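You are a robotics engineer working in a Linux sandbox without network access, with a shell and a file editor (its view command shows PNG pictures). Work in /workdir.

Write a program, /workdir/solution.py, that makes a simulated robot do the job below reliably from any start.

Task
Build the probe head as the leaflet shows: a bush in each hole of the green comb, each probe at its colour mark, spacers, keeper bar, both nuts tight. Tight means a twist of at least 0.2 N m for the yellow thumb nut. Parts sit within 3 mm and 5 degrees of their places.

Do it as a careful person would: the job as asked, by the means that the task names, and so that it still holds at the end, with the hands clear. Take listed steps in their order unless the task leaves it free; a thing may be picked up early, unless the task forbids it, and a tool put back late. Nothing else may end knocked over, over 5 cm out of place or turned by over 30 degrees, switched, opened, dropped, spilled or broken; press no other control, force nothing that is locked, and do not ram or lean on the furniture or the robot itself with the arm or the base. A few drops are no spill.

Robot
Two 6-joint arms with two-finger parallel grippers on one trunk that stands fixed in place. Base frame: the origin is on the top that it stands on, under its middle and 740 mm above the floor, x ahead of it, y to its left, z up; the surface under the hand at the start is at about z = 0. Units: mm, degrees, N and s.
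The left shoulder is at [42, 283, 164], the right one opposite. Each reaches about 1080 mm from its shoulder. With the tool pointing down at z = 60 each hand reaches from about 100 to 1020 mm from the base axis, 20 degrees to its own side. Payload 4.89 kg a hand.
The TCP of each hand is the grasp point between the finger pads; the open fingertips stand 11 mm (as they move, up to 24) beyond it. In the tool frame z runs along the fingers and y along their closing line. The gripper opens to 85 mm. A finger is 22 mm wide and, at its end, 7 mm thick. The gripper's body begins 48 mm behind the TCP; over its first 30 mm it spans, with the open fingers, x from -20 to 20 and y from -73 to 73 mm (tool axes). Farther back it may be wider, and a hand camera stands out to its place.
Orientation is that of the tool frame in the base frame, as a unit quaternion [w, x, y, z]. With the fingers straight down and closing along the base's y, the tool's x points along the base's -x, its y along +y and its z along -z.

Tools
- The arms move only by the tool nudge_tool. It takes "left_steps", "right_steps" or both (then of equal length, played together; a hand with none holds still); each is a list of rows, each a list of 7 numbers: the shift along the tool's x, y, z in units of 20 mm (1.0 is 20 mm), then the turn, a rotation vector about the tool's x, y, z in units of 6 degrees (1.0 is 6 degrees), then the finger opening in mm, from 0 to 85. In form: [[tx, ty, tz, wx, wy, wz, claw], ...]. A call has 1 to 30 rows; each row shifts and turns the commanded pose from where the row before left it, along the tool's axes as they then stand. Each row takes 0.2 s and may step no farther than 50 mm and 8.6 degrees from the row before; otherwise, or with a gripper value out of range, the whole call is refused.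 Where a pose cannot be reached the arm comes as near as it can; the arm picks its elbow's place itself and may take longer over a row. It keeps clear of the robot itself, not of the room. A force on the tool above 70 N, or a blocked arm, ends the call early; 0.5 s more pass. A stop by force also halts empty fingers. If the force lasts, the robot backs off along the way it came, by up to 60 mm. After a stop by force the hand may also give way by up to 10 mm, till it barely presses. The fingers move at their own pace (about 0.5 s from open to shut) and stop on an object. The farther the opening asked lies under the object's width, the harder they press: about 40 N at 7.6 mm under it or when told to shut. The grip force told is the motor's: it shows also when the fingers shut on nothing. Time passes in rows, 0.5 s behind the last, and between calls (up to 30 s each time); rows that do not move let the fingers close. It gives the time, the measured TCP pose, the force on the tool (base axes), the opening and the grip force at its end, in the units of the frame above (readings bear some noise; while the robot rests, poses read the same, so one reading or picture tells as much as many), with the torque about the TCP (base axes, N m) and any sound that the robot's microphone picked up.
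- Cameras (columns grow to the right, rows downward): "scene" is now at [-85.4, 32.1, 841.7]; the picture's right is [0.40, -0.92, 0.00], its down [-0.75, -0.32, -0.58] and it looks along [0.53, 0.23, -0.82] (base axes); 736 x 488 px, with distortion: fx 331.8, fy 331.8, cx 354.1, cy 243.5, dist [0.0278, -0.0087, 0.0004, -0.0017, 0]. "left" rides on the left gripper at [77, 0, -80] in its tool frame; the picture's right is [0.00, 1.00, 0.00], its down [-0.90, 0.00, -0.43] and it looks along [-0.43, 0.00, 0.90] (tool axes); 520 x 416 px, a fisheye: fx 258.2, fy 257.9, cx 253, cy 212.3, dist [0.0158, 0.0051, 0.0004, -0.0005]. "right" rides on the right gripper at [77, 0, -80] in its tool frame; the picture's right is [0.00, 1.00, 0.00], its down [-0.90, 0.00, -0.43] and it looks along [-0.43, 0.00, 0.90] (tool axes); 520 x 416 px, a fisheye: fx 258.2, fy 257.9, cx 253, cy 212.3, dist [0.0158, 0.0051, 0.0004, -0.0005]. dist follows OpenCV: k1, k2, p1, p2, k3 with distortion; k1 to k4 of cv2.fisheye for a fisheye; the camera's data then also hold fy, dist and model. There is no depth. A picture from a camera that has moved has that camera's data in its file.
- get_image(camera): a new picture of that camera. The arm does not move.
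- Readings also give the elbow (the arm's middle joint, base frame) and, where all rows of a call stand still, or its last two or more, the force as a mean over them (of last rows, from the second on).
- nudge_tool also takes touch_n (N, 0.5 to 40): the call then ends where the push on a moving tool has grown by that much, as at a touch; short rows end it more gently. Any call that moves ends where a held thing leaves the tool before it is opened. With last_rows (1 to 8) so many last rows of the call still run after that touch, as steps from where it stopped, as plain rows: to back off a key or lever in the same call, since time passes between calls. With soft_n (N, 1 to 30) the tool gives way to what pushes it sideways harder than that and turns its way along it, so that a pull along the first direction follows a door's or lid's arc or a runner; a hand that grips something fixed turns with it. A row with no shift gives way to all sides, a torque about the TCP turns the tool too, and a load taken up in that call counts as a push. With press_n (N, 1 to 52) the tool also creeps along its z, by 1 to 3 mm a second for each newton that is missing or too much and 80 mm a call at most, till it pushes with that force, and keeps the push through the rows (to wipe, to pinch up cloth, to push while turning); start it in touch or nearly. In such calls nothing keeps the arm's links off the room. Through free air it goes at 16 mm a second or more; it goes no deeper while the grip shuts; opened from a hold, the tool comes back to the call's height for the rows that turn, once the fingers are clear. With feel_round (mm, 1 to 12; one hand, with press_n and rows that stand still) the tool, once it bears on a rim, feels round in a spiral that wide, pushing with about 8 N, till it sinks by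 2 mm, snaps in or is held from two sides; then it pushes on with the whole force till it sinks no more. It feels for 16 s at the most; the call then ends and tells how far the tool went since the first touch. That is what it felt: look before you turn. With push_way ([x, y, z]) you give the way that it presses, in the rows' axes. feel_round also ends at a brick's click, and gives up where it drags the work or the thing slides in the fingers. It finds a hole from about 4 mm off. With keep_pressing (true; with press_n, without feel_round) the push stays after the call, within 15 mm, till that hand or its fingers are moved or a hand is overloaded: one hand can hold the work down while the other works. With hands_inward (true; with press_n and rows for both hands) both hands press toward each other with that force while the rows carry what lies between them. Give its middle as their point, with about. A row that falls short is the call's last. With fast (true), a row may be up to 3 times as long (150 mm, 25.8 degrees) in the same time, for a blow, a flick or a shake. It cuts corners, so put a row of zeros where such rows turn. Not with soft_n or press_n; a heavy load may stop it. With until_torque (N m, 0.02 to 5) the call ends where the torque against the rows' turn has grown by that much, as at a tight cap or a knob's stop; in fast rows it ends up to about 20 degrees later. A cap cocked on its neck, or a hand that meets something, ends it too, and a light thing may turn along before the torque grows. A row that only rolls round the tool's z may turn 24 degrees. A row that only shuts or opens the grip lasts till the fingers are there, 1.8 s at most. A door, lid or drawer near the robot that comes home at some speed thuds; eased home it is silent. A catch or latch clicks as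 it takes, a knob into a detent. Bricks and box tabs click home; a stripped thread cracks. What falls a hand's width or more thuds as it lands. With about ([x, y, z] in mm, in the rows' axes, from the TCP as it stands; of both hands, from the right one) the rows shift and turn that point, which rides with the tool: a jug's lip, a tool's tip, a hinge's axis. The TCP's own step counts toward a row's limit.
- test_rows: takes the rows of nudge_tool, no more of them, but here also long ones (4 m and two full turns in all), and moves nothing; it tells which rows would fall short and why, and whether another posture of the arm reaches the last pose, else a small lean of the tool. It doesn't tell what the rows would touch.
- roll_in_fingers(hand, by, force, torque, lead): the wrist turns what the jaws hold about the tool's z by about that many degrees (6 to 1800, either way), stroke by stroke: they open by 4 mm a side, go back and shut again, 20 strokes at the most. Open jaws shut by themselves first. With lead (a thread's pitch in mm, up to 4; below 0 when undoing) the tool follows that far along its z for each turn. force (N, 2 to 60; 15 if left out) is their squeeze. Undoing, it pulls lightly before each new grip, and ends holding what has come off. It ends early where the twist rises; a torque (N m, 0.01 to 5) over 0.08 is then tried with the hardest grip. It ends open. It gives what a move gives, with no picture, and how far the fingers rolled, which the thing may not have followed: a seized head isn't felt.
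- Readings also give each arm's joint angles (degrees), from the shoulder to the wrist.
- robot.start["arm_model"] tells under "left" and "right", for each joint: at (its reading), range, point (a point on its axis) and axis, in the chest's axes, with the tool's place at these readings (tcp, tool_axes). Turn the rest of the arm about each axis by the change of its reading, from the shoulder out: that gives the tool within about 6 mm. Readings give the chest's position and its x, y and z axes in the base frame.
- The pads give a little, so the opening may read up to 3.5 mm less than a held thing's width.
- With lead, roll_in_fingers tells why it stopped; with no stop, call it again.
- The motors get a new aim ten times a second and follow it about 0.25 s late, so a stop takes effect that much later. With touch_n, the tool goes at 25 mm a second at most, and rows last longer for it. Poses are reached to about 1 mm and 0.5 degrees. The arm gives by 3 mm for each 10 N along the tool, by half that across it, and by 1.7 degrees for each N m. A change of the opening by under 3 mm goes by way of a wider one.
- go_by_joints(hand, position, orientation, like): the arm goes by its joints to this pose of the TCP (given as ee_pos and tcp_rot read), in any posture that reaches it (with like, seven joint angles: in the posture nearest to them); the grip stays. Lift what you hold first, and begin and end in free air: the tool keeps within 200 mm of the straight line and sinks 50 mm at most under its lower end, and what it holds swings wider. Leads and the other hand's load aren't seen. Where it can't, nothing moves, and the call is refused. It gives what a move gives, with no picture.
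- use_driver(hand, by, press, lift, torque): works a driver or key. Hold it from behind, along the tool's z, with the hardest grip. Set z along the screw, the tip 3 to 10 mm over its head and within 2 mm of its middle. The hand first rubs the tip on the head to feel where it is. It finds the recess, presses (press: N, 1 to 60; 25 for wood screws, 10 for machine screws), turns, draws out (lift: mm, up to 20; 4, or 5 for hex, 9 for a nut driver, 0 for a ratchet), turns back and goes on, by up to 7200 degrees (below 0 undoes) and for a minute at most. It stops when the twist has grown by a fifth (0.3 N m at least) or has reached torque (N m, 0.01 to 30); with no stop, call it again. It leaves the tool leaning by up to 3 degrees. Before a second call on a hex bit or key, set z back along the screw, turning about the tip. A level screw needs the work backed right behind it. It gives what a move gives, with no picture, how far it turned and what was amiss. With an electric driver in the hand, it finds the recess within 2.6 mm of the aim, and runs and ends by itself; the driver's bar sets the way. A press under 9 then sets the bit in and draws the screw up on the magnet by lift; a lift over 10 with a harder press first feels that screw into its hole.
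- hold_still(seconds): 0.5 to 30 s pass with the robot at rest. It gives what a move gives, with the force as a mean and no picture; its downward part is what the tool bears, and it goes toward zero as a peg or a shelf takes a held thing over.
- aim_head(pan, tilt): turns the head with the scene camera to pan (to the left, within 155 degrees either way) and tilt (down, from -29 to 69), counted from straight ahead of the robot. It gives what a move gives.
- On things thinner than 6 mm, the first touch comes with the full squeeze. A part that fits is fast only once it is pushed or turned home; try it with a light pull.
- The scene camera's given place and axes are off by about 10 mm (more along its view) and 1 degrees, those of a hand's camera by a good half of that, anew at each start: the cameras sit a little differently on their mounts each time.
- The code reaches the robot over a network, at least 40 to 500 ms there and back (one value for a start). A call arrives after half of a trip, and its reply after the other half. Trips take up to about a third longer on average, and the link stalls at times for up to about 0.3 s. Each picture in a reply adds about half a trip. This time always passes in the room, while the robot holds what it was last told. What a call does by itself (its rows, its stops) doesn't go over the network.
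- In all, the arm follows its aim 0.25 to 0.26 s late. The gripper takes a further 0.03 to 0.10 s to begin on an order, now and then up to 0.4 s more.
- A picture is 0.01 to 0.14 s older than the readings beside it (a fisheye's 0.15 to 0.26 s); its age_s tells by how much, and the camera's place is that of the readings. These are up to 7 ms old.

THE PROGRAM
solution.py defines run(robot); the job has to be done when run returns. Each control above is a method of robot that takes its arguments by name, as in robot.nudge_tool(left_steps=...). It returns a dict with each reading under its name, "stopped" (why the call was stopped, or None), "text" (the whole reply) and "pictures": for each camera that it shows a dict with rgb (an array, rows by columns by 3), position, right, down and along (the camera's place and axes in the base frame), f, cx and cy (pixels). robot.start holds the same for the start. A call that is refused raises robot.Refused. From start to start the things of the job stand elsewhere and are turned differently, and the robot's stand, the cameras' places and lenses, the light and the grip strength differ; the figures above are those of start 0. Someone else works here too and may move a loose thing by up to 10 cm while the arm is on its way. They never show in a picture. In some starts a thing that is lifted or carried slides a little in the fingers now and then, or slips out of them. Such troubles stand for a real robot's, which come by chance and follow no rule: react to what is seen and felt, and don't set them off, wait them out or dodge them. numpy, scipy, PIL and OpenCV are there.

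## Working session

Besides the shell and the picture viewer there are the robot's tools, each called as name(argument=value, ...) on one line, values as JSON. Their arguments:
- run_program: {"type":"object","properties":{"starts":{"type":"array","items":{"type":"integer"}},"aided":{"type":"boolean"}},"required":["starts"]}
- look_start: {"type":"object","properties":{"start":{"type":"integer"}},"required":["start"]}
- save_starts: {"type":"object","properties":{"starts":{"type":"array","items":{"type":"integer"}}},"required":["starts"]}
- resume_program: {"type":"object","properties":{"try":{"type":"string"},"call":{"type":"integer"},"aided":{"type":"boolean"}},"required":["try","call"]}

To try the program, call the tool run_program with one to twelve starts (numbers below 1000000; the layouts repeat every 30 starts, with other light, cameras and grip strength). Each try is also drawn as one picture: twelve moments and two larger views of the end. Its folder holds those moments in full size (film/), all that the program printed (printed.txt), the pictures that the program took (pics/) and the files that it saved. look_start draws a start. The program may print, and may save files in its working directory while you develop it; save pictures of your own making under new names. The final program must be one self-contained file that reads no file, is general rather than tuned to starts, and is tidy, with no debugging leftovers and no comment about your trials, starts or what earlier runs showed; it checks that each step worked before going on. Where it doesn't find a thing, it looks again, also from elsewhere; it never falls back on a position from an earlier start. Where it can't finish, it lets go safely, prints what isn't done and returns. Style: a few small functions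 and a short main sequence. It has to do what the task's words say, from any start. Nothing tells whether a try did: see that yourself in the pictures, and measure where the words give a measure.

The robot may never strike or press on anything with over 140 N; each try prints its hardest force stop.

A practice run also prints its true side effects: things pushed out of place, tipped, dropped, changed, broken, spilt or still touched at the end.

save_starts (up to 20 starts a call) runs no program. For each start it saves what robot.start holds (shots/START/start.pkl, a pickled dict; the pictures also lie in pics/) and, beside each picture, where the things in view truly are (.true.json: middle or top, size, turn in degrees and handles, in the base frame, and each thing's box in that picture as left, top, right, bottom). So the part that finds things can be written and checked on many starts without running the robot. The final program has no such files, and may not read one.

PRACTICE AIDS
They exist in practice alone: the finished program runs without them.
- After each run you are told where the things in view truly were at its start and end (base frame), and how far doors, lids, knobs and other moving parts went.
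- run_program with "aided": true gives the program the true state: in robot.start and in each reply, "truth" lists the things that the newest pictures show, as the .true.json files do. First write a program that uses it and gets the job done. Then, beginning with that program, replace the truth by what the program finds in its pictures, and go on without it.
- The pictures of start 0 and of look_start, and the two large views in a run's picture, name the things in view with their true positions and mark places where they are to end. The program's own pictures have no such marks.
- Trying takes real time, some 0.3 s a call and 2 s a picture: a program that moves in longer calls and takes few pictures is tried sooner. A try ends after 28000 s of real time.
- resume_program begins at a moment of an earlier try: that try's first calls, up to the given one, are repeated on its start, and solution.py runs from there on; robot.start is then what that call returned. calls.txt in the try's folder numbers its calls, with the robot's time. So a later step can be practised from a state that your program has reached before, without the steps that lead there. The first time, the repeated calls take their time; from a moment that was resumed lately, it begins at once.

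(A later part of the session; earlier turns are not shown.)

```bash
cd /workdir; cat dev/p3_sight.py
```

```text
# ---------------------------------------------------------------- sight

CAMERA = frame((77, 0, -80), (0, -25.5, 0)) @ frame(turn=(0, 0, 90))


def sample(image, pixels, method=cv2.INTER_LINEAR):
    """The image's values at these pixels; zero outside it."""
    count = pixels.size // 2
    grid = np.resize(pixels.astype(np.float32), (count // 256 + 1, 256, 2))
    values = cv2.remap(image, grid, None, method).reshape(-1, *image.shape[2:])
    return values[:count].reshape(*pixels.shape[:-1], *image.shape[2:])


def edge_field(image, noise=None):
    """For each pixel, how clearly a sharp edge runs through it and which way (as a doubled angle); and the noise."""
    smooth = cv2.GaussianBlur(image, None, 0.7)
    dx, dy = (cv2.Sobel(smooth, -1, *order, scale=1 / 8) for order in ((1, 0), (0, 1)))
    field = np.dstack([(dx * dx - dy * dy).sum(2), (2 * dx * dy).sum(2), (dx * dx + dy * dy).sum(2)])
    field = cv2.GaussianBlur(field, None, 0.6)
    slope = np.sqrt(field[..., 2]) + 1e-6
    noise = noise or float(np.percentile(slope[20:250, 80:-80], 25))
    ridge = (slope - cv2.GaussianBlur(slope, None, 2)).clip(0)
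    weight = 1.2 * ridge / (ridge + noise) / slope ** 2
    return cv2.GaussianBlur(field[..., :2] * weight[..., None], None, 0.8), noise


def doubled(normals):
    return np.c_[normals[:, 0] ** 2 - normals[:, 1] ** 2, 2 * normals[:, 0] * normals[:, 1]]


class View:
    """One picture of a hand's fisheye camera."""

    def __init__(self, picture, arm):
        axes = Rotation.from_matrix(np.transpose([picture[key] for key in ("right", "down", "along")]))
        self.arm, self.told = arm, frame(picture["position"], axes.as_rotvec(degrees=True))
        self.focal, self.centre = np.array([picture["f"], picture["fy"]]), np.array([picture["cx"], picture["cy"]])
        self.bend = [*picture["dist"][::-1], 1]
        self.image = np.log(picture["rgb"].astype(np.float32) + 20)
        self.field, self.noise = edge_field(self.image)
        self.fingers = Shape([*hand_shape(arm.width).solids[:6], box(0, 0, -90, -58, 20, 60)])
        self.mask()

    @property
    def tool(self):
        return raised(self.told, self.arm.level) @ inv(CAMERA)

    @property
    def pose(self):
        return raised(self.told, self.arm.level) @ self.arm.mount

    def mask(self, *things):
        """Leaves out the picture's rim and what the fingers and these things cover."""
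        height, width = self.image.shape[:2]
        pixels = np.stack(np.meshgrid(np.arange(1.5, width, 4), np.arange(1.5, height, 4)), -1)
        eye, shut = self.pose[:3, 3], norm(pixels - self.centre, axis=-1) > 1.06 * self.focal[0]
        for thing in (Thing(self.fingers, self.tool), *things):
            local = apply(inv(thing.pose), np.vstack([eye, eye + 400 * self.rays(pixels).reshape(-1, 3)]))
            shut |= thing.shape.hides(local[1:], local[0], swell=1).reshape(shut.shape)
        shut[[0, -1]] = shut[:, [0, -1]] = True
        self.open = cv2.resize((~shut).astype(np.float32), (width, height)).round()
        return self

    def project(self, points):
        local = apply(inv(self.pose), points)
        radius = np.hypot(local[..., 0], local[..., 1]) + 1e-9
        angle = np.arctan2(radius, local[..., 2])
        return local[..., :2] * (angle * np.polyval(self.bend, angle ** 2) / radius)[..., None] * self.focal + self.centre

    def rays(self, pixels):
        offset = (pixels - self.centre) / self.focal
        angle = bent = norm(offset, axis=-1, keepdims=True)
        for _ in range(4):
            angle = bent / np.polyval(self.bend, angle ** 2)
        return np.concatenate([unit(offset) * np.sin(angle), np.cos(angle)], -1) @ self.pose[:3, :3].T

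    def sees(self, point):
        return sample(self.open, self.project(point[None]))[0] == 1

    def outline(self, thing):
        """The thing's edge points as seen from here, their normals in the picture, and how broadside they show."""
        eye = self.pose[:3, 3]
        points, tangents = thing.edges(eye)
        broadside = norm(np.cross(tangents, unit(points - eye)), axis=1)
        return points, unit(self.project(points + tangents / 10) - self.project(points))[:, ::-1] * (-1, 1), broadside

    def agreement(self, thing, shifts):
        """For each shift of the thing and each of its edge points: the picture's support, and how much that counts."""
        points, normals, broadside = self.outline(thing)
        pixels = self.project(points + shifts[:, None])
        weight = sample(self.open, pixels) * broadside ** 2
        return np.array([(sample(self.field, pixels) * doubled(normals)).sum(-1) * weight, weight])

    def misses(self, thing, reach):
        """Edge points, their pixels per mm across the edge, and how far off the picture's edge lies."""
        points, normals, broadside = self.outline(thing)
        pixels, steps = self.project(points), np.arange(-reach - 1, reach + 1.1, 0.5)
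        profile = sample(self.image, pixels[:, None] + normals[:, None] * steps[:, None], cv2.INTER_CUBIC)
        contrast, steps = norm(profile[:, 3:] - profile[:, :-3], axis=2), steps[1:-2] + 0.25
        peak = (contrast[:, 1:-1] >= contrast[:, :-2]) & (contrast[:, 1:-1] >= contrast[:, 2:])
        merit = peak * np.sqrt(contrast[:, 1:-1]) * np.exp(-(steps[1:-1] / reach) ** 2)
        best = merit.argmax(1) + 1
        a, b, c = (contrast[np.arange(len(best)), best + i] for i in (-1, 0, 1))
        miss = steps[best] + 0.25 * (a - c) / np.minimum(a - 2 * b + c, -1e-6)
        slope = np.stack([((self.project(points + e) - pixels) * normals).sum(1) for e in np.eye(3)], 1)
        good = peak.any(1) & (b > 5 * self.noise) & (broadside > 0.5) & (sample(self.open, pixels) == 1)
        return points[good], slope[good], miss[good]


def score(thing, views, shifts=np.zeros((1, 3)), least_count=0):
    """How well the pictures bear the thing out at each shift: near 1 if it is there, near 0 if not."""
    support, count = sum(view.agreement(thing, shifts).sum(-1) for view in views)
    return support / (np.maximum(count, least_count) + 8)


def shows_all_round(part, views):
    """Whether both flanks and both ends of a part show edges, as far as they are in sight."""
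    sums = np.full((2, 4), [[0.5], [2]])
    for view in views:
        points, tangents = part.shape.edges((inv(part.pose) @ view.pose)[:3, 3])
        sides = np.where(np.abs(tangents[:, 2]) > 0.7, points[:, 1] > 0, 2 + (points[:, 2] > part.kind.length / 2))
        sums += view.agreement(part, np.zeros((1, 3)))[:, 0] @ np.eye(4)[sides]
    return (sums[0] / sums[1]).min() > 0.08


def colour(points, views):
    """The colour at these points against the bench's: red and blue over green, and brightness (logarithms)."""
    values = [np.zeros((1, 3))]
    for view in views:
        pixels = view.project(points)
        values.append(sample(view.image, pixels)[sample(view.open, pixels) == 1] - view.arm.grey)
    red, green, blue = np.vstack(values).T
    return np.median([red - green, blue - green, green], axis=1)


def has_its_colours(part, views):
    for index, (low, high) in part.kind.paint.items():
        _, _, bottom, top, _, _, radius = part.kind.shape.solids[index]
        tint = colour(apply(part.pose, ring(0, 0, (bottom + top) / 2, 0.7 * radius)[:, :3]), views)
        if (tint < low).any() or (tint > high).any():
            return False
    return True


def is_real(part, views):
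    """Whether a fitted part is really there; any straight edges look rather like the flanks of a lying one."""
    is_lying = abs(part.pose[2, 2]) < 0.9
    return (part.score > part.kind.least_score + 0.1 * (not is_lying) and has_its_colours(part, views)
            and (not is_lying or part.kind.shape is PROBE or shows_all_round(part, views)))


def effect(points, slope, axes):
    """How a small motion along and about these axes moves the edge points across their edges."""
    slope = slope @ axes[:3, :3]
    return np.c_[slope, np.radians(np.cross(apply(inv(axes), points), slope))]


def solve(effects, misses, give, gone, tolerance):
    """The motion that best removes the misses, heedless of outliers and held back by the give."""
    step, stiffness = np.zeros(len(give)), 1 / (np.array(give, float) ** 2 + 1e-9)
    for _ in range(8):
        weighted = effects.T / (tolerance ** 2 + (misses - effects @ step) ** 2)
        step = np.linalg.solve(weighted @ effects + np.diag(stiffness), weighted @ misses - stiffness * gone)
    return step


def fit(thing, views, give, reaches=(4, 3, 2, 2), axes=np.eye(4)):
    """The thing, moved until its edges lie on those of the pictures; give tells how freely along and about the axes."""
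    gone = np.zeros(6)
    for reach in reaches:
        axes = frame(thing.middle - axes[:3, 3]) @ axes
        points, slope, misses = map(np.concatenate, zip(*[view.misses(thing, reach) for view in views]))
        step = solve(effect(points, slope, axes), misses, give, gone, reach / 4)
        thing, gone = thing.at(axes @ frame(step[:3], step[3:]) @ inv(axes) @ thing.pose), gone + step
    return thing.at(thing.pose, score(thing, views)[0])


def square(span, step=1):
    """Level shifts on a grid."""
    grid = np.arange(-span, span + 0.1, step)
    return np.array([(x, y, 0) for x in grid for y in grid])


def search(things, views, shifts, least_count=0):
    """The best of the things, each tried at all the shifts."""
    scores = np.array([score(thing, views, shifts, least_count) for thing in things])
    best, shift = np.unravel_index(scores.argmax(), scores.shape)
    return things[best].at(frame(shifts[shift]) @ things[best].pose, scores.max())


def follow(thing, views, give, shifts, turns=((0, 0, 0),), axes=np.eye(4)):
    """The thing fitted where it was, or, if that is clearly better, shifted and turned about the axes."""
    pivot = frame(thing.middle - axes[:3, 3]) @ axes
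    turned = [thing.at(pivot @ frame(turn=turn) @ inv(pivot) @ thing.pose) for turn in turns]
    turned = [guess for guess in turned if guess.skin(20)[:, 2].min() > -2] or [thing]
    near, far = (fit(guess, views, give, (3, 2, 2), axes) for guess in (thing, search(turned, views, shifts)))
    return far if far.score > near.score + 0.05 else near


def follow_held(part, view):
    """A part between the pads as the view shows it: it may have slid along the fingers, and less likely turned."""
    give = (0.5, 0.5, 1, 0.1, 1, 0.3) if part.kind is BAR else (0, 0.5, 0.3, 0.5 * (part.kind.shape is PROBE), 0, 0)
    axes = flat(*part.middle[:2], attitude(view.tool)[0], part.middle[2])
    part = last = best = fit(part, [view], np.multiply(give, (0, 1, 0, 1, 0, 1)), (4, 3, 2), axes)
    count = view.agreement(part, np.zeros((1, 3)))[1].sum()
    for slide, swing, margin in ((1, 0, 0.05), (14, 0, 0.05), (14, 24, 0.11)):
        shifts = np.array([(x, 0, z) for x in (-1, 0, 1) for z in np.arange(-min(slide, 7), slide + 0.1, 0.5)])
        turned = [part.at(axes @ frame(turn=(0, turn, 0)) @ inv(axes) @ part.pose) for turn in range(-swing, swing + 1, 3)]
        moved = search(turned, [view], shifts @ view.tool[:3, :3].T, count)
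        best, last = moved if moved.score > last.score + margin else best, moved
    return fit(best, [view], give, (3, 2, 2), axes)


class Survey:
    """Several views laid over one another on level planes, to find things anywhere in an area."""

    def __init__(self, views, corner, far_corner, step=1.25):
        self.views, self.step, self.levels = views, step, {}
        self.grid = np.stack(np.meshgrid(*[np.arange(a, b, step) for a, b in zip(corner, far_corner)]), -1)

    def level(self, z):
        """The views' mean edge field on the plane at this height."""
        if z not in self.levels:
            points = np.dstack([self.grid, np.full(self.grid.shape[:2], z)])
            total, weights = 0, 0.2
            for view in self.views:
                pixels = view.project(points).astype(np.float32)
                steepness = unit(view.pose[:3, 3] - points)[..., 2:].astype(np.float32)
                weight = cv2.remap(view.open, pixels, None, cv2.INTER_LINEAR)[..., None] * steepness.clip(0) ** 3
                field, _ = edge_field(cv2.remap(view.image, pixels, None, cv2.INTER_LINEAR), view.noise)
                total, weights = total + field * weight, weights + weight
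            self.levels[z] = cv2.split(total / weights)
        return self.levels[z]

    def match(self, thing):
        """How well the thing's outline from above fits, lengthwise and crosswise, at each place of the area."""
        points, tangents = thing.edges(np.array([0, 0, 1e5]))
        level = np.percentile(points[np.abs(tangents[:, 2]) < 0.1, 2], 65)
        keep = (np.abs(points[:, 2] - level) < 12) & (np.abs(tangents[:, 2]) < 0.7)
        crosswise, product = np.abs(tangents @ thing.pose[:3, 1]) > 0.7, 1
        for group in (keep & crosswise, keep & ~crosswise):
            cells = (points[group, :2] / self.step).round().astype(int)
            half = np.abs(cells).max()
            kernel = np.zeros((2 * half + 1, 2 * half + 1, 2), np.float32)
            np.add.at(kernel, (cells[:, 1] + half, cells[:, 0] + half), -doubled(unit(tangents[group, :2])) / len(cells))
            product = product * sum(cv2.filter2D(field, -1, part, borderType=cv2.BORDER_CONSTANT)
                                    for field, part in zip(self.level(4 * round(level / 4)), cv2.split(kernel))).clip(0.06)
        return np.sqrt(product)

    def peaks(self, things, count):
        """The likeliest places for the things (given at the origin, each turned a little more than the last)."""
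        matches = np.array([self.match(thing) for thing in things])
        tops = np.argwhere((matches > 0.12) & (matches == maximum_filter(matches, (5, 9, 9), mode="wrap")))
        return [things[i].at(flat(*self.grid[row, column]) @ things[i].pose)
                for i, row, column in tops[np.argsort(-matches[tuple(tops.T)])[:count]]]


LEVEL = (10, 10, 0, 0, 0, 10)


def find_flat(shape, views, area):
    """Finds a large thing that stands on the bench, or None."""
    guesses = Survey(views, *area, 3).peaks([Thing(shape, flat(0, 0, yaw)) for yaw in range(0, 180, 3)], 6)
    best = max((fit(guess.at(guess.pose @ flat(0, 0, yaw)), views, (10, 10, 6, 1, 1, 10), (5, 4, 3, 2, 2))
                for guess in guesses for yaw in (0, 180)), key=lambda guess: guess.score, default=None)
    if best and best.score > 0.45:
        return fit(best.at(flat(*best.pose[:2, 3], bearing(best.pose[:2, 0]))), views, LEVEL)


def find_bar(views, area):
    """Finds the keeper bar, which may lean on something, or None."""
    best, freely = None, functools.partial(fit, give=(20, 10, 20, 8, 8, 10), reaches=(8, 6, 4, 3, 2))
    for z, view in itertools.product((15, 45, 70), views):
        guesses = Survey([view], *area, 3).peaks([Thing(BAR.shape, flat(0, 0, yaw, z), BAR) for yaw in range(0, 180, 3)], 3)
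        for guess, tilt in itertools.product(guesses, (0, -20, 20)):
            bar = freely(freely(guess.at(guess.pose @ frame(turn=(0, tilt, 0))), [view]), views)
            best = bar if bar.score > (best.score if best else 0.4) else best
        if best:
            return fit(search([best], views, np.outer(range(-108, 109, 36), best.pose[:3, 0])), views, (3, 3, 3, 2, 2, 3))


def rests_on(part, fixtures, floor):
    """Whether the part could lie there: beside or on the fixtures, not in or under them."""
    skin, above = part.skin(5), part.middle + np.outer(range(0, 25, 5), (0, 0, 1))
    gap = min(fixture.gap(skin).min() for fixture in fixtures)
    return gap > -4.2 and (floor == 0 or gap < 3) and all(fixture.gap(above).min() > 3 for fixture in fixtures)


def stands_apart(part, others):
    return all(min(other.gap(part.middle[None])[0], part.gap(other.middle[None])[0]) > 3 for other in others)


def fit_loose(part, views, shifts=square(1)):
    """A loose part fitted to the views, in those ways in which it can have shifted and turned where it rests."""
    axis = part.pose[:3, 2]
    if part.kind is BAR:
        return follow(part, views, (3, 3, 2, 2, 2, 3), shifts, [(0, 0, yaw) for yaw in (-2, 0, 2)])
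    if abs(axis[2]) > 0.995:
        return follow(part, views, (3, 3, 0.3, 0, 0, 0), shifts)
    turns = [(0, tilt, yaw) for tilt in (-12, 0, 12) for yaw in range(-10, 11, 5)]
    return follow(part, views, (3, 3, 0.2, 0, 2, 8), shifts, turns, flat(0, 0, bearing(axis)))


def fit_any_way(nut, views):
    """A nut fitted in the way of resting that shows best; from afar it looks much the same leaning or upside down."""
    def resting(tilt, yaw):
        way = nut.at(flat(0, 0, yaw) @ frame(turn=(0, tilt, 0)))
        return way.at(frame((*(nut.middle - way.middle)[:2], floor - way.skin(4)[:, 2].min())) @ way.pose)

    floor = nut.skin(4)[:, 2].min()
    ways = [[resting(tilt, yaw) for yaw in range(0, 360, 20 if tilt % 180 else 360)] for tilt in (0, 10, 40, 90, 180)]
    fitted = [fit_loose(search(turned, views, square(9, 1.5)), views) for turned in ways]
    return max(fitted, key=lambda way: way.score + 0.07 * (way is fitted[0]))


def find_parts(survey, seated, kinds, fixtures, floors):
    """The round parts in the survey's area, best seen first: the seated ones that are there, and loose ones of the kinds."""
    def views_of(guess):
        return [view for view in survey.views if view.sees(guess.middle)]

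    def is_likely(guess):
        views = views_of(guess)
        return views and has_its_colours(guess, views) and score(guess, views)[0] > 0.12

    guesses, parts = list(filter(is_likely, seated)), []
    for kind, floor in itertools.product(set(kinds) - {BAR}, floors):
        for ways in filter(None, (kind.standing(floor), kind.lying(floor))):
            peaks = (guess for guess in survey.peaks(ways, 300) if rests_on(guess, fixtures, floor))
            guesses += itertools.islice(filter(is_likely, peaks), 12)
    for part in sorted((fit_loose(guess, views_of(guess)) for guess in guesses), key=lambda part: -part.score):
        if views_of(part) and is_real(part, views_of(part)) and stands_apart(part, parts):
            parts.append(part)
    return parts


def calibrate(arm, comb, views):
    """Works out how the camera sits on the hand from views of the comb; gives the comb, or None if they don't agree."""
    seen, guesses = [], [comb.at(comb.pose @ flat(0, 0, yaw, z)) for yaw in (-4, -2, 0, 2, 4) for z in (-6, 0, 6)]
    for view in views:
        own = fit(search(guesses, [view], square(24, 1.5)), [view], (8, 8, 8, 2, 2, 3), (5, 4, 3, 2, 2))
        points = view.misses(own, 2)[0]
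        if own.score > 0.4:
            seen.append((view, apply(inv(own.pose), points), view.project(points)))

    def errors(x):
        arm.mount, arm.level = frame(x[:3], x[3:6]), x[6]
        return np.concatenate([(view.project(apply(comb.pose @ flat(*x[7:]), points)) - pixels).ravel()
                               for view, points, pixels in seen] + [x[:7] / (5, 5, 5, 1, 1, 1, 1)])

    x = least_squares(errors, np.zeros(10), loss="cauchy", f_scale=0.7).x
    if len(seen) >= 4 and np.median(np.abs(errors(x))) < 0.4:
        return fit(comb.at(comb.pose @ flat(*x[7:])), [view.mask() for view in views], LEVEL, (2, 2))
```

```bash
cd /workdir; cat dev/off.py dev/tail.py dev/state.py dev/exp.py dev/only.py dev/build.sh dev/pr.sh dev/ed.py; cat /tmp/t16.py; cat /tmp/t11.py
```

```text
import pickle,time,sys,glob
for f in sorted(glob.glob('/workdir/dev/p[0-9]_*.py')): exec(compile(open(f).read(),f,'exec'))
np.set_printoptions(precision=2,suppress=True,linewidth=200)
def load(run):
    log=pickle.load(open(f'/workdir/runs/{run}/log.pkl','rb'))
    class R: start=log[0][2]
    arms={n:Arm(R,n) for n in('left','right')}; views=[]
    for i,(name,kw,rep) in enumerate(log):
        if 'left_ee_pos' in rep:
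            for a in arms.values(): a.read(rep)
        if name=='get_image':
            a=arms[kw['camera']]; p=dict(rep['pictures'][a.name]); p['rgb']=cv2.imdecode(p['rgb'],1)
            v=View(p,a); v.tag=kw['tag']; v.truth=rep.get('truth'); v.rgb=p['rgb']; v.n=i; v.width=a.width; views.append(v)
    return arms,views,log
def draw(v,things=(),sc=2,box=None,mask=False,dots=True):
    im=cv2.resize(v.rgb[...,::-1],None,fx=sc,fy=sc,interpolation=cv2.INTER_CUBIC)
    if mask: im[cv2.resize(v.open,None,fx=sc,fy=sc)<0.5,2]=160
    for t in things:
        for u in v.project(v.outline(t)[0]): cv2.circle(im,tuple(np.clip(np.round((u+.5)*sc-.5),-9999,9999).astype(int)),1 if sc>2.5 else 0,(255,0,255),-1)
    if box is not None:
        c=((v.project(np.array([box[0]],float))[0]+.5)*sc).astype(int); h=int(box[1]*sc); im=cv2.getRectSubPix(im,(2*h,2*h),(float(c[0]),float(c[1])))
    return im[::-1,::-1].copy()
def mont(ims,cols,out='/tmp/a.png',labels=None):
    ims=list(ims)
    for im,l in zip(ims,labels or []): cv2.putText(im,str(l),(3,12),0,0.42,(0,255,255),1)
    while len(ims)%cols: ims.append(np.zeros_like(ims[0]))
    cv2.imwrite(out,np.vstack([np.hstack(ims[i:i+cols]) for i in range(0,len(ims),cols)]))
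def loadc(s,run='007'):
    arms,views,log=load(f'{run}_start{s}'); M=pickle.load(open('/workdir/dev/mounts.pkl','rb'))
    for n in arms:
        if (s,n) in M: arms[n].mount,arms[n].level=M[s,n]
    for v in views: v.mask()
    for a in arms.values():
        vs=[v for v in views if v.tag=='calib' and v.arm is a]
        if vs: a.grey=np.median(np.vstack([v.image[v.open==1] for v in vs]),axis=0)
    return arms,views,log
def tcomb(truth):
    tr=[t for t in truth if 'comb' in t['name']]
    return Thing(COMB,flat(*tr[0]['centre'][:2],tr[0]['yaw'])) if tr else None

SH={"bush":BUSH,"red contact":RED_PROBE,"black contact":BLACK_PROBE,"spacer":SPACER,"nut":NUT}
def tparts(truth):
    out=[]
    for t in truth:
        k=[k for k in SH if k in t['name'] and 'comb' not in t['name'] and 'board' not in t['name']]
        if k: out.append((SH[k[0]],np.array(t['centre'],float),t['yaw'],t['tilt'],t['name']))
    return out
def at(kind,mid,yaw=0,tilt=0):
    sh=kind.shape; return Thing(sh,flat(mid[0],mid[1],yaw,mid[2])@frame(turn=(0,tilt,0))@frame((0,0,-sh.solids[:,3].max()/2)),kind)
def ortho(vs,z,x0,x1,y0,y1,sc=1.0,grid=50,origin=(0,0)):
    X,Y=np.meshgrid(np.arange(x1,x0,-1/sc),np.arange(y1,y0,-1/sc),indexing='ij'); P=np.dstack([X+origin[0],Y+origin[1],X*0+z]); tot=0;W=1e-9
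    for v in vs:
        uv=v.project(P).astype(np.float32); w=(cv2.remap(v.open,uv,None,1)*unit(v.pose[:3,3]-P)[...,2].clip(0)**4)[...,None]
        tot=tot+cv2.remap(v.rgb[...,::-1].copy(),uv,None,cv2.INTER_CUBIC)*w; W=W+w
    im=(tot/W).astype(np.uint8)
    for x in range(int(np.ceil(x0/grid))*grid,int(x1),grid):
        r=int((x1-x)*sc); im[r:r+1,::4]=(0,255,255); cv2.putText(im,str(x),(0,r),0,0.4,(0,255,255))
    for y in range(int(np.ceil(y0/grid))*grid,int(y1),grid):
        r=int((y1-y)*sc); im[::4,r:r+1]=(0,255,255); cv2.putText(im,str(y),(r,10),0,0.4,(0,255,255))
    return im
KINDS={k.name:k for k in PLACES}
class Run:
    def __init__(s,run):
        s.log=pickle.load(open(f'/workdir/runs/{run}/log.pkl','rb')); s.ev=pickle.load(open(f'/workdir/runs/{run}/events.pkl','rb'))
        class R: start=s.log[0][2]
        s.R=R; s.pics=[i for i,l in enumerate(s.log) if l[0]=='get_image']
    def state(s,n,before=False):
        if before: return [e for e in s.ev if e[0]<n][-1][3]
        return next((e for e in s.ev if e[0]>=n),s.ev[-1])[3]
    def view(s,n):
        name,kw,rep=s.log[n]; a=Arm(s.R,kw['camera']); a.mount,a.level,a.grey=s.ev[-1][3]['arms'][a.name][:3]
        a.read(next(l[2] for l in s.log[n::-1] if 'left_ee_pos' in l[2]))
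        p=dict(rep['pictures'][a.name]); p['rgb']=cv2.imdecode(p['rgb'],1); v=View(p,a); v.rgb=p['rgb']; v.n=n; v.tag=kw['tag']; v.truth=rep.get('truth'); v.width=a.width
        return v
    def comb(s,n):
        st=s.state(n); sh=COMB
        for k,x in s.state(n,True)['built']: sh=sh.plus(KINDS[k].head,x,KINDS[k].seat)
        return Thing(sh,st['comb'][1])
    def held(s,v,before=False):
        h=s.state(v.n,before)['arms'][v.arm.name][3]
        return h and Thing(KINDS[h[0]].shape,v.tool@h[1],KINDS[h[0]])
    def tagged(s,end,a=0,b=1e9): return [n for n in s.pics if s.log[n][1]['tag'].endswith(end) and a<=n<=b]
def shots(s):
    out={}
    for f in glob.glob(f'/workdir/shots/{s}/pics/*.true.json'):
        import json; d=json.load(open(f))
        for t in (d if isinstance(d,list) else d.get('things',d)): out[t['name'],tuple(t['centre'])]=t
    return list(out.values())
class Mock:
    Refused=RuntimeError
    def __init__(s,start): s.start=start; s.tests=0
    def test_rows(s,**k): s.tests+=1; return {'text':'ok'}
def rebuild(r,n,before=True):
    st=r.state(n,before) if isinstance(n,int) else n; job=Job(Mock(r.R.start)); b=job.bench; sh=COMB
    for k,x in st['built']: sh=sh.plus(KINDS[k].head,x,KINDS[k].seat); job.built.append((KINDS[k],x))
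    b.comb=Thing(sh,st['comb'][1]); b.racks={(PROBE_RACK if k=='probe' else BUSH_RACK):Thing(PROBE_RACK if k=='probe' else BUSH_RACK,v[1]) for k,v in st['racks'].items()}
    b.parts=[Thing(KINDS[k].shape,p,KINDS[k],sc) for k,p,sc in st['parts']]
    rep=next(l[2] for l in r.log[n::-1] if 'left_ee_pos' in l[2])
    for a in (job.left,job.right):
        a.mount,a.level,a.grey,h,a.opening,a.parked=st['arms'][a.name]; a.read(rep); a.held=h and Thing(KINDS[h[0]].shape,h[1],KINDS[h[0]])
    job.arm=getattr(job,st['arm']); job.has_surveyed=[job.left,job.right]; return job
def nearest_views(r,c,count,a=0,b=1e9):
    got=[]
    for n in [n for n in r.pics if a<=n<=b]:
        p=list(r.log[n][2]['pictures'].values())[0]; d=unit(c-p['position'])
        got.append((-(d@p['along'])+norm(c-p['position'])/1000,n))
    return [n for _,n in sorted(got)[:count]]
def truth_near(r,c,a=0,b=10**9):
    out=[]
    for i,l in list(enumerate(r.log))[a:b]:
        for t in l[2].get('truth') or []:
            if norm(np.array(t['centre'])-c)<15:
                k=(t['name'],tuple(t['centre']),t['yaw'],t['tilt'])
                if not out or out[-1][1]!=k: out.append((i,k))
    return out
def P(p): return '%s%d(%d,%d,%d t%d)'%(p.kind.name[:2],100*p.score,*p.middle,np.degrees(np.arccos(np.clip(p.pose[2,2],-1,1))))
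def T(t): return '%s yaw %.0f p %.0f l %.0f'%(t[:3,3].round(),wrap(attitude(t)[0]),*attitude(t)[1:])
def why(b,arm,tool,opening,held=None):
    hand,hs=apply(raised(tool,2),hand_skin(round(opening))),arm.joints(tool)[0]; out=[]
    nm=lambda t:t.kind.name if t.kind else 'comb' if t is b.comb else 'mast' if t is MAST else 'prack' if t.shape is PROBE_RACK else 'brack'
    if hand[:,2].min()<3.4: out.append('floor')
    for t in b.things:
        if t.gap(hand).min()<3.4: out.append(('hand',nm(t),hand[t.gap(hand).argmin()].round().tolist()))
        if t.gap(hs).min()<64: out.append(('housing',nm(t),int(t.gap(hs).argmin())))
        if held and t.gap(apply(tool,held.skin(20))).min()<5: out.append(('held',nm(t)))
    sh=arm.shoulder(tool); studs=apply(b.comb.pose,np.array([(x,0,160) for x in STUDS]))
    if sh.gap(studs).min()<10: out.append('shoulder-comb')
    if held and sh.gap(apply(tool,held.skin(20))).min()<10: out.append('shoulder-held')
    if arm.effort(tool)==np.inf: out.append('effort')
    return out


# ================================================================ development wrapper
import pickle as _pickle, time as _time, traceback as _tb
np.set_printoptions(precision=1, suppress=True, linewidth=200)
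_LOG = []; TAG = []; SPY = [None]; STEPS = []; _EV = []
class _Spy:
    def __init__(s, robot):
        s._r = robot; s.start = robot.start; s.Refused = robot.Refused; s.n = 0; s.t = 0
        _LOG.append(('start', {}, s.strip(robot.start)))
    def strip(s, rep):
        out = dict(rep)
        if out.get('pictures'):
            out['pictures'] = {k: {**v, 'rgb': cv2.imencode('.png', v['rgb'])[1]} for k, v in out['pictures'].items()}
        return out
    def __getattr__(s, name):
        def call(**kw):
            rep = getattr(s._r, name)(**kw); s.n += 1; s.t = rep.get('time', s.t)
            _LOG.append((name, dict(kw, tag='/'.join(TAG)), s.strip(rep)))
            known = ('time', 'left_', 'right_', 'chest', 'head pan', 'left joints', 'right joints', 'hardest press', 'stops so')
            more = ' | '.join(l for l in rep['text'].split('\n') if not l.startswith(known))
            a = kw.get('hand') or ('left' if 'left_steps' in kw else 'right')
            if name == 'test_rows' and 'fall short' in more and TAG[-1:] != ['survey']: print('   #%d test %s: %s' % (s.n, TAG[-1:], more[:150]))
            if name not in ('get_image', 'test_rows') and (more or norm(rep[a + '_force']) > 5):
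                more = more.replace("the force on the tool changed by as much as was asked; the commanded pose now lies on the row's line, as far along as the tool got", 'TOUCH')
                print('   #%d %.0fs' % (s.n, s.t), TAG[-1:], name[:5], 'z %.1f' % rep[a + '_ee_pos'][2], np.array(rep[a + '_force']), more[:400])
            return rep
        return call
def dbg(*a): print('#%d %.0fs' % (SPY[0].n, SPY[0].t), *a)
def _p(t):
    if t is None: return 'None'
    return '%s%s t%.0f s%.2f' % (t.kind.name + ' ' if t.kind else '', t.pose[:3, 3], np.degrees(np.arccos(np.clip(t.pose[2, 2], -1, 1))), t.score)
def _t(T): return '%s yaw %.0f p %.1f l %.1f' % (T[:3, 3], wrap(attitude(T)[0]), *attitude(T)[1:])
def _h(h): return 'held %s r %s s%.2f' % (h.pose[:3, 3], Rotation.from_matrix(inv(frame(turn=(0, 180, 0)))[:3, :3] @ h.pose[:3, :3]).as_rotvec(degrees=True), h.score)
def _state(job):
    b = job.bench; d = lambda t: t and (t.kind.name if t.kind else None, t.pose.copy(), t.score)
    return dict(comb=d(b.comb), parts=[d(p) for p in b.parts], racks={'probe' if k is PROBE_RACK else 'bush': d(v) for k, v in b.racks.items()},
                built=[(k.name, x) for k, x in job.built], tight=list(job.tight), surveyed=[a.name for a in job.has_surveyed], steps=[(k.name, x) for k, x in STEPS], arm=job.arm.name,
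                arms={a.name: (a.mount, a.level, a.grey, d(a.held), a.opening, a.parked) for a in (job.left, job.right)})
def _trace(name, before=None, after=None):
    f = getattr(Job, name)
    def g(self, *a, **k):
        TAG.append(name); t = _time.process_time(); _EV.append((SPY[0].n, name, 'in', _state(self)))
        try:
            if before: dbg(name, before(self, *a, **k))
            r = f(self, *a, **k)
            if after: dbg(name, after(self, r, *a, **k), '(%.0f cpu)' % (_time.process_time() - t) if _time.process_time() - t > 5 else '')
            return r
        finally: TAG.pop(); _EV.append((SPY[0].n, name, 'out', _state(self)))
    setattr(Job, name, g)
_trace('overview', None, lambda s, r: (s.arm.name, _p(s.bench.comb), round(bearing(s.bench.comb.pose[:, 0])), _p(s.bench.racks.get(PROBE_RACK))))
_trace('use'); _trace('park')
_trace('survey', None, lambda s, r, *a: ' '.join('%s%s%d(%d,%d)' % (p.kind.name[:2], '' if p.is_upright else 'T%d_' % np.degrees(np.arccos(p.pose[2, 2])), 100 * p.score, *p.middle[:2]) for p in s.bench.parts if p.kind in a[1] or not a[2:] and p.kind in (RED_PROBE, BLACK_PROBE) and SPACER in a[1]))
_trace('carry_comb', lambda s, a, b: (_t(a), _t(b)), lambda s, r, *a: (_p(s.bench.comb), round(bearing(s.bench.comb.pose[:, 0]))))
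_trace('add', lambda s, k, x: '=========== %s %d' % (k.name, x))
_trace('look_closely', None, lambda s, r, p, v: 'd %s s%.2f' % ((r.pose - p.pose)[:3, 3], r.score))
_trace('pick', lambda s, g: (s.arm.name, _p(g.part), _t(g.tool)), lambda s, r, g: (_h(s.arm.held), s.arm.width))
_trace('look_at_held', None, lambda s, r: _h(s.arm.held))
_trace('aim', None, lambda s, r, *a: (_t(s.arm.pose), _p(s.bench.comb)))
_trace('put_down', lambda s, g: (len(g), g[0][:3, 3], round(g[0][2, 2], 1))); _trace('insert'); _trace('screw_down', None, lambda s, r, *a: (_t(s.arm.pose), s.tight)); _trace('screw_again', lambda s, *a: a); _trace('fetch'); _trace('examine', None, lambda s, r, p: (_p(p), _p(r)) if r is not p else '')
_trace('inspect', None, lambda s, r, *a: _p(r))
_rl = Job.read_leaflet
def _steps(s):
    steps = _rl(s); STEPS[:] = ONLY(s, steps) if 'ONLY' in globals() else steps
    return list(STEPS)
Job.read_leaflet = _steps
def _restore(robot):
    """Dev only: the job as it stood in an earlier try."""
    import base64, zlib
    model, st = _pickle.loads(zlib.decompress(base64.b64decode(STATE))); robot.start = dict(robot.start, arm_model=model); _LOG[0][2]['arm_model'] = model
    K = {k.name: k for k in PLACES}; job = Job(robot); b = job.bench; sh = COMB
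    for k, x in st['built']: sh = sh.plus(K[k].head, x, K[k].seat); job.built.append((K[k], x))
    R = {'probe': PROBE_RACK, 'bush': BUSH_RACK}
    b.comb = Thing(sh, st['comb'][1]); b.racks = {R[k]: Thing(R[k], v[1]) for k, v in st['racks'].items()}
    b.parts = [Thing(K[k].shape, p, K[k], sc) for k, p, sc in st['parts']]
    for a in (job.left, job.right):
        a.mount, a.level, a.grey, h, a.opening, a.parked = st['arms'][a.name]; a.read(robot.start); a.held = h and Thing(K[h[0]].shape, h[1], K[h[0]])
    job.arm = getattr(job, st['arm']); job.has_surveyed = [getattr(job, n) for n in st.get('surveyed', ('left', 'right'))]
    job.tight = st.get('tight', []); STEPS[:] = [(K[k], x) for k, x in st.get('steps', ()) if (k, x) not in st['built']]
    return job
_run = run
def run(robot):
    SPY[0] = _Spy(robot); t = _time.process_time()
    try: RESUME(_restore(SPY[0])) if 'STATE' in globals() else _run(SPY[0])
    except Exception: print(_tb.format_exc())
    finally:
        _pickle.dump(_LOG, open('log.pkl', 'wb')); _pickle.dump(_EV, open('events.pkl', 'wb'))
        dbg('cpu %.0f' % (_time.process_time() - t)); print('.' * 1900)
import pickle,sys,base64,zlib
run,n=sys.argv[1],int(sys.argv[2])
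log=pickle.load(open(f'/workdir/runs/{run}/log.pkl','rb')); ev=pickle.load(open(f'/workdir/runs/{run}/events.pkl','rb'))
e=[e for e in ev if e[0]<=n][-1]; print(e[:3],log[n][0],log[n][1].get('tag'))
open('/workdir/dev/st.py','w').write('STATE = %r\n'%base64.b64encode(zlib.compress(pickle.dumps((log[0][2]['arm_model'],e[3])))))
def RESUME(job):
    arm = job.arm; r = job.robot
    def tighten(self):
        arm.held = None
        for i in range(4):
            rep = arm.read(r.roll_in_fingers(hand=arm.name, by=(360, 1080, 1800, 1800)[i], lead=1.25, torque=0.35))
            dbg(_t(arm.pose), rep['right_joint angles'], rep['right_grip_width'], rep['right_ft_torque'], rep['stopped'], sorted(set(rep) - set(r.start))); arm.look()
            if i and rep['stopped']: break
        arm.grip(NUT.width + ROOM)
    Job.tighten = tighten
    job.insert(-128); job.check(NUT, -128)
def ONLY(job, steps):
    return [s for s in steps if s[0] in (SPACER, BAR, NUT)]
#!/bin/bash
cd /workdir/dev; cat p[0-9]_*.py $@ > ../solution.py; python -m pyflakes ../solution.py 2>/dev/null; python -c "exec(open('../solution.py').read())"; wc -l ../solution.py
#!/bin/bash
# pr.sh run pattern
grep -v '^ *$' $1/printed.txt | grep -v '^\.\.\.\.' | sed -e 's/  */ /g' -e 's/np.float64//g' -e 's/ hand would fall short: row[ ,0-9]*//' | cut -c1-${2:-170}
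def rep(f,a,b,n=1):
    f='/workdir/dev/'+f; s=open(f).read(); assert s.count(a)>=1,(f,a); assert n!=1 or s.count(a)==1,(f,a,s.count(a)); open(f,'w').write(s.replace(a,b))
def between(f,a,b,new):
    f='/workdir/dev/'+f; s=open(f).read(); i=s.index(a); j=s.index(b,i) if b else len(s); open(f,'w').write(s[:i]+new+s[j:])
exec(open('/workdir/dev/off.py').read())
import os
# re-plan every fetch of non-upright parts and of the bar with the present planner
for run in sorted(glob.glob('/workdir/runs/01[23]_*')):
    run=os.path.basename(run); r=Run(run); seen=set()
    for k,e in enumerate(r.ev):
        if e[1]=='fetch' and e[2]=='in':
            st=e[3]; nxt=r.ev[k+1][3]
            gone=[p for p in st['parts'] if not any(np.allclose(p[1],q[1]) for q in nxt['parts'])]
            if not gone: continue
            kind=KINDS[gone[0][0]]; part=Thing(kind.shape,gone[0][1],kind)
            key=(kind.name,tuple((part.middle/20).round()))
            if part.is_upright and kind is not BAR or key in seen: continue
            seen.add(key)
            job=rebuild(r,e[0],False); job=rebuild(r,e[0]+1,True); b=job.bench; b.parts=[p for p in b.parts if norm(p.middle-part.middle)>2]
            x=[s for s in st['steps'] if s not in st['built']][0][1]; seat=b.comb.pose@flat(x,0,0,kind.seat); arm=getattr(job,st['arm']); arm.held=None
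            arm.pose=tool_pose((300,arm.side*200,250),arm.heading(np.array([300,arm.side*200])))
            t=time.time(); pl=b.plan(arm,part,seat,True)
            pp=pl and next(b.placings(arm,pl[0].held(pl[0].tool),pl[1],pl[0].opening,pl[1] is seat))
            print(run,P(part),arm.name,pl and (T(pl[0].tool),'seat' if pl[1] is seat else 'rest %.0f'%pl[1][2,2],T(pp),round(arm.joints(pp)[2])),'%.1fs'%(time.time()-t),flush=True)
exec(open('/workdir/dev/off.py').read())
import os
for run in sorted(glob.glob('/workdir/runs/015_*')):
    run=os.path.basename(run); r=Run(run)
    for i,(name,kw,rep) in enumerate(r.log):
        t=rep.get('text','')
        if 'leant' in t and not (run=='013_start1' and i>166):
            a=kw.get('hand') or ('left' if 'left_steps' in kw else 'right'); arm=Arm(r.R,a); arm.read(rep)
            print(run,i,kw['tag'],a,T(arm.pose),rep[a+'_joint angles'],rep[a+'_elbow'],[l for l in t.split('\n') if 'leant' in l or 'hardest press' in l])
    print(run,[l for l in r.log[-1][2]['text'].split('\n') if 'hardest' in l])
```

```bash
cd /workdir; dev/pr.sh runs/015_start39 200 | grep -v "look_at_held" | tail -n 60 | head -n 40; echo ------; dev/pr.sh runs/015_start36 220 | grep -v "look_at_held" | sed -n '/keeper bar 0/,$p' | head -n 70
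```

```text
#700 1489s pick ('held [ 7.5 -0. 27.4] r [ 0. 38.7 0. ] s0.00', 24.8) 
#700 1489s put_down (1, array([170., -20., 0.]), (1.0))
 #706 1506s ['put_down'] nudge z 26.7 [0.7 0. 0. ] stopped in row 7 (right hand): TOUCH
Trying again: the right arm cannot get out of the way.
#710 1514s inspect None 
#710 1514s survey nu90(169,-19) 
Trying again: the right arm cannot get out of the way.
#711 1518s inspect None 
#711 1518s survey nu90(169,-19) 
Trying again: the right arm cannot get out of the way.
#712 1521s inspect None 
#712 1521s survey nu90(169,-19) 
Trying again: the right arm cannot get out of the way.
#713 1524s inspect None 
#713 1524s survey nu90(169,-19) 
Trying again: the right arm cannot get out of the way.
#714 1528s inspect None 
#714 1528s survey nu90(169,-19) 
Trying again: the right arm cannot get out of the way.
#715 1531s inspect None 
#715 1531s survey nu90(169,-19) 
Trying again: the right arm cannot get out of the way.
#716 1535s inspect None 
#716 1535s survey nu90(169,-19) 
Trying again: the right arm cannot get out of the way.
#717 1540s inspect None 
#717 1540s survey nu90(169,-19) 
Trying again: the right arm cannot get out of the way.
#718 1544s inspect None 
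#718 1544s survey nu90(169,-19) 
Trying again: the right arm cannot get out of the way.
#719 1549s inspect None 
#719 1549s survey nu90(169,-19) 
Trying again: the right arm cannot get out of the way.
#720 1554s inspect None 
#720 1554s survey nu90(169,-19) 
Trying again: the right arm cannot get out of the way.
#721 1558s inspect None 
#721 1558s survey nu90(169,-19) 
Trying again: the right arm cannot get out of the way.
------
#433 825s add =========== keeper bar 0
#435 832s examine 
 #436 test ['fetch']: left(row 26: the arm would meet the robot's body; short by 14.0 mm and 0.0 degrees; no clear posture re
 #437 test ['fetch']: left(row 26: the arm would meet the robot's body; short by 14.0 mm and 0.0 degrees; no clear posture re
 #438 test ['fetch']: left(row 30: the arm would meet the robot's body; short by 33.0 mm and 0.0 degrees; no clear posture reaches the last p
 #439 test ['fetch']: left(row 30: the arm would meet the robot's body; short by 33.0 mm and 0.0 degrees; no clear posture reaches the last p
 #440 test ['fetch']: left(row 29: the arm would meet the robot's body; short by 34.0 mm and 0.0 degrees; no clear posture reaches the la
 #441 test ['fetch']: left(row 29: the arm would meet the robot's body; short by 34.0 mm and 0.0 degrees; no clear posture reaches the la
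Trying again: the left hand cannot get at the keeper bar.
#450 857s inspect None 
#460 876s survey (7 cpu)
#490 924s survey ke83(198,454) (11 cpu)
#492 942s examine 
 #493 test ['fetch']: right(row 27: the arm would meet the other arm; short by 29.0 mm and 0.0 degrees; no clear posture reaches 
 #494 test ['fetch']: right(row 27: the arm would meet the other arm; short by 29.0 mm and 0.0 degrees; no clear posture reaches 
 #495 test ['fetch']: right(row 28: the arm would meet the other arm; short by 59.0 mm and 0.0 degrees; no clear posture reaches the 
 #496 test ['fetch']: right(row 28: the arm would meet the other arm; short by 59.0 mm and 0.0 degrees; no clear posture reaches the 
 #497 test ['fetch']: right(row 28: the arm would meet the other arm; short by 59.0 mm and 0.0 degrees; no clear posture reaches the 
 #498 test ['fetch']: right(row 28: the arm would meet the other arm; short by 59.0 mm and 0.0 degrees; no clear posture reaches the 
 #499 test ['fetch']: right(row 27: the arm would meet the other arm; short by 30.0 mm and 0.0 degrees; no clear posture reaches 
 #500 test ['fetch']: right(row 27: the arm would meet the other arm; short by 30.0 mm and 0.0 degrees; no clear posture reaches 
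 #501 test ['fetch']: right(row 28: the arm would meet the other arm; short by 59.0 mm and 0.0 degrees; no clear posture reaches the 
 #502 test ['fetch']: right(row 28: the arm would meet the other arm; short by 59.0 mm and 0.0 degrees; no clear posture reaches the 
 #503 test ['fetch']: right(row 27: the arm would meet the other arm; short by 23.0 mm and 0.0 degrees; no clear posture reaches 
 #504 test ['fetch']: right(row 27: the arm would meet the other arm; short by 23.0 mm and 0.0 degrees; no clear posture reaches 
 #505 test ['fetch']: right(row 28: the arm would meet the other arm; short by 59.0 mm and 0.0 degrees; no clear posture reaches the 
 #506 test ['fetch']: right(row 28: the arm would meet the other arm; short by 59.0 mm and 0.0 degrees; no clear posture reaches the 
 #507 test ['fetch']: right(row 27: the arm would meet the other arm; short by 13.0 mm and 0.0 degrees; no clear posture reaches 
 #508 test ['fetch']: right(row 27: the arm would meet the other arm; short by 13.0 mm and 0.0 degrees; no clear posture reaches 
 #509 test ['fetch']: right(row 27: the arm would meet the other arm; short by 25.0 mm and 0.0 degrees; no clear posture reaches 
 #510 test ['fetch']: right(row 27: the arm would meet the other arm; short by 25.0 mm and 0.0 degrees; no clear posture reaches 
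 #511 test ['fetch']: right(row 25: the arm would meet the other arm; short by 19.0 mm and 0.0 degrees; another posture o
 #512 test ['fetch']: right(row 25: the arm would meet the other arm; short by 19.0 mm and 0.0 degrees; another posture o
 #513 test ['fetch']: right(row 28: the arm would meet the other arm; short by 59.0 mm and 0.0 degrees; no clear posture reaches the 
 #514 test ['fetch']: right(row 28: the arm would meet the other arm; short by 20.0 mm and 0.0 degrees; another posture of the arm re
 #515 test ['fetch']: right(row 28: the arm would meet the other arm; short by 20.0 mm and 0.0 degrees; another posture of the arm re
 #516 test ['fetch']: right(row 27: the arm would meet the other arm; short by 6.0 mm and 0.0 degrees; no clear posture reaches t
 #517 test ['fetch']: right(row 27: the arm would meet the other arm; short by 14.0 mm and 0.0 degrees; no clear posture reaches 
 #518 test ['fetch']: right(row 27: the arm would meet the other arm; short by 14.0 mm and 0.0 degrees; no clear posture reaches 
 #519 test ['fetch']: right(row 28: the arm would meet the other arm; short by 20.0 mm and 0.0 degrees; another posture of the arm re
 #520 test ['fetch']: right(row 28: the arm would meet the other arm; short by 20.0 mm and 0.0 degrees; another posture of the arm re
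 #521 test ['fetch']: right(row 25: the arm would meet the other arm; short by 17.0 mm and 0.0 degrees; another posture o
 #522 test ['fetch']: right(row 25: the arm would meet the other arm; short by 17.0 mm and 0.0 degrees; another posture o
Trying again: the right hand cannot get at the keeper bar.
#530 980s inspect None 
#541 993s survey ke83(198,454) (8 cpu)
#543 1004s examine 
 #544 test ['fetch']: left(row 27: the arm would meet the robot's body; short by 19.0 mm and 0.0 degrees; no clear posture reache
 #545 test ['fetch']: left(row 27: the arm would meet the robot's body; short by 19.0 mm and 0.0 degrees; no clear posture reache
 #546 test ['fetch']: left(row 30: the arm would meet the robot's body; short by 27.0 mm and 0.0 degrees; no clear posture reaches the last p
 #547 test ['fetch']: left(row 30: the arm would meet the robot's body; short by 27.0 mm and 0.0 degrees; no clear posture reaches the last p
 #548 test ['fetch']: left(row 29: the arm would meet the robot's body; short by 34.0 mm and 0.0 degrees; no clear posture reaches the la
 #549 test ['fetch']: left(row 29: the arm would meet the robot's body; short by 34.0 mm and 0.0 degrees; no clear posture reaches the la
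 #550 test ['fetch']: left(row 27: the arm would meet the robot's body; short by 19.0 mm and 0.0 degrees; no clear posture reache
 #551 test ['fetch']: left(row 27: the arm would meet the robot's body; short by 19.0 mm and 0.0 degrees; no clear posture reache
 #552 test ['fetch']: left(row 27: the arm would meet the robot's body; short by 19.0 mm and 0.0 degrees; no clear posture reache
 #553 test ['fetch']: left(row 30: the arm would meet the robot's body; short by 27.0 mm and 0.0 degrees; no clear posture reaches the last p
 #554 test ['fetch']: left(row 30: the arm would meet the robot's body; short by 27.0 mm and 0.0 degrees; no clear posture reaches the last p
 #555 test ['fetch']: left(row 30: the arm would meet the robot's body; short by 27.0 mm and 0.0 degrees; no clear posture reaches the last p
 #556 test ['fetch']: left(row 29: the arm would meet the robot's body; short by 34.0 mm and 0.0 degrees; no clear posture reaches the la
 #557 test ['fetch']: left(row 29: the arm would meet the robot's body; short by 34.0 mm and 0.0 degrees; no clear posture reaches the la
 #558 test ['fetch']: left(row 29: the arm would meet the robot's body; short by 34.0 mm and 0.0 degrees; no clear posture reaches the la
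 #559 test ['fetch']: left(row 26: the arm would meet the robot's body; short by 8.0 mm and 0.0 degrees; no clear posture rea
 #560 test ['fetch']: left(row 26: the arm would meet the robot's body; short by 8.0 mm and 0.0 degrees; no clear posture rea
 #561 test ['fetch']: left(row 26: the arm would meet the robot's body; short by 8.0 mm and 0.0 degrees; no clear posture rea
 #562 test ['fetch']: left(row 27: the arm would meet the robot's body; short by 16.0 mm and 0.0 degrees; no clear posture reache
 #563 test ['fetch']: left(row 27: the arm would meet the robot's body; short by 16.0 mm and 0.0 degrees; no clear posture reache
 #564 test ['fetch']: left(row 27: the arm would meet the robot's body; short by 16.0 mm and 0.0 degrees; no clear posture reache
 #565 test ['fetch']: left(row 30: the arm would meet the robot's body; short by 26.0 mm and 0.0 degrees; no clear posture reaches the last p
 #566 test ['fetch']: left(row 30: the arm would meet the robot's body; short by 26.0 mm and 0.0 degrees; no clear posture reaches the last p
```

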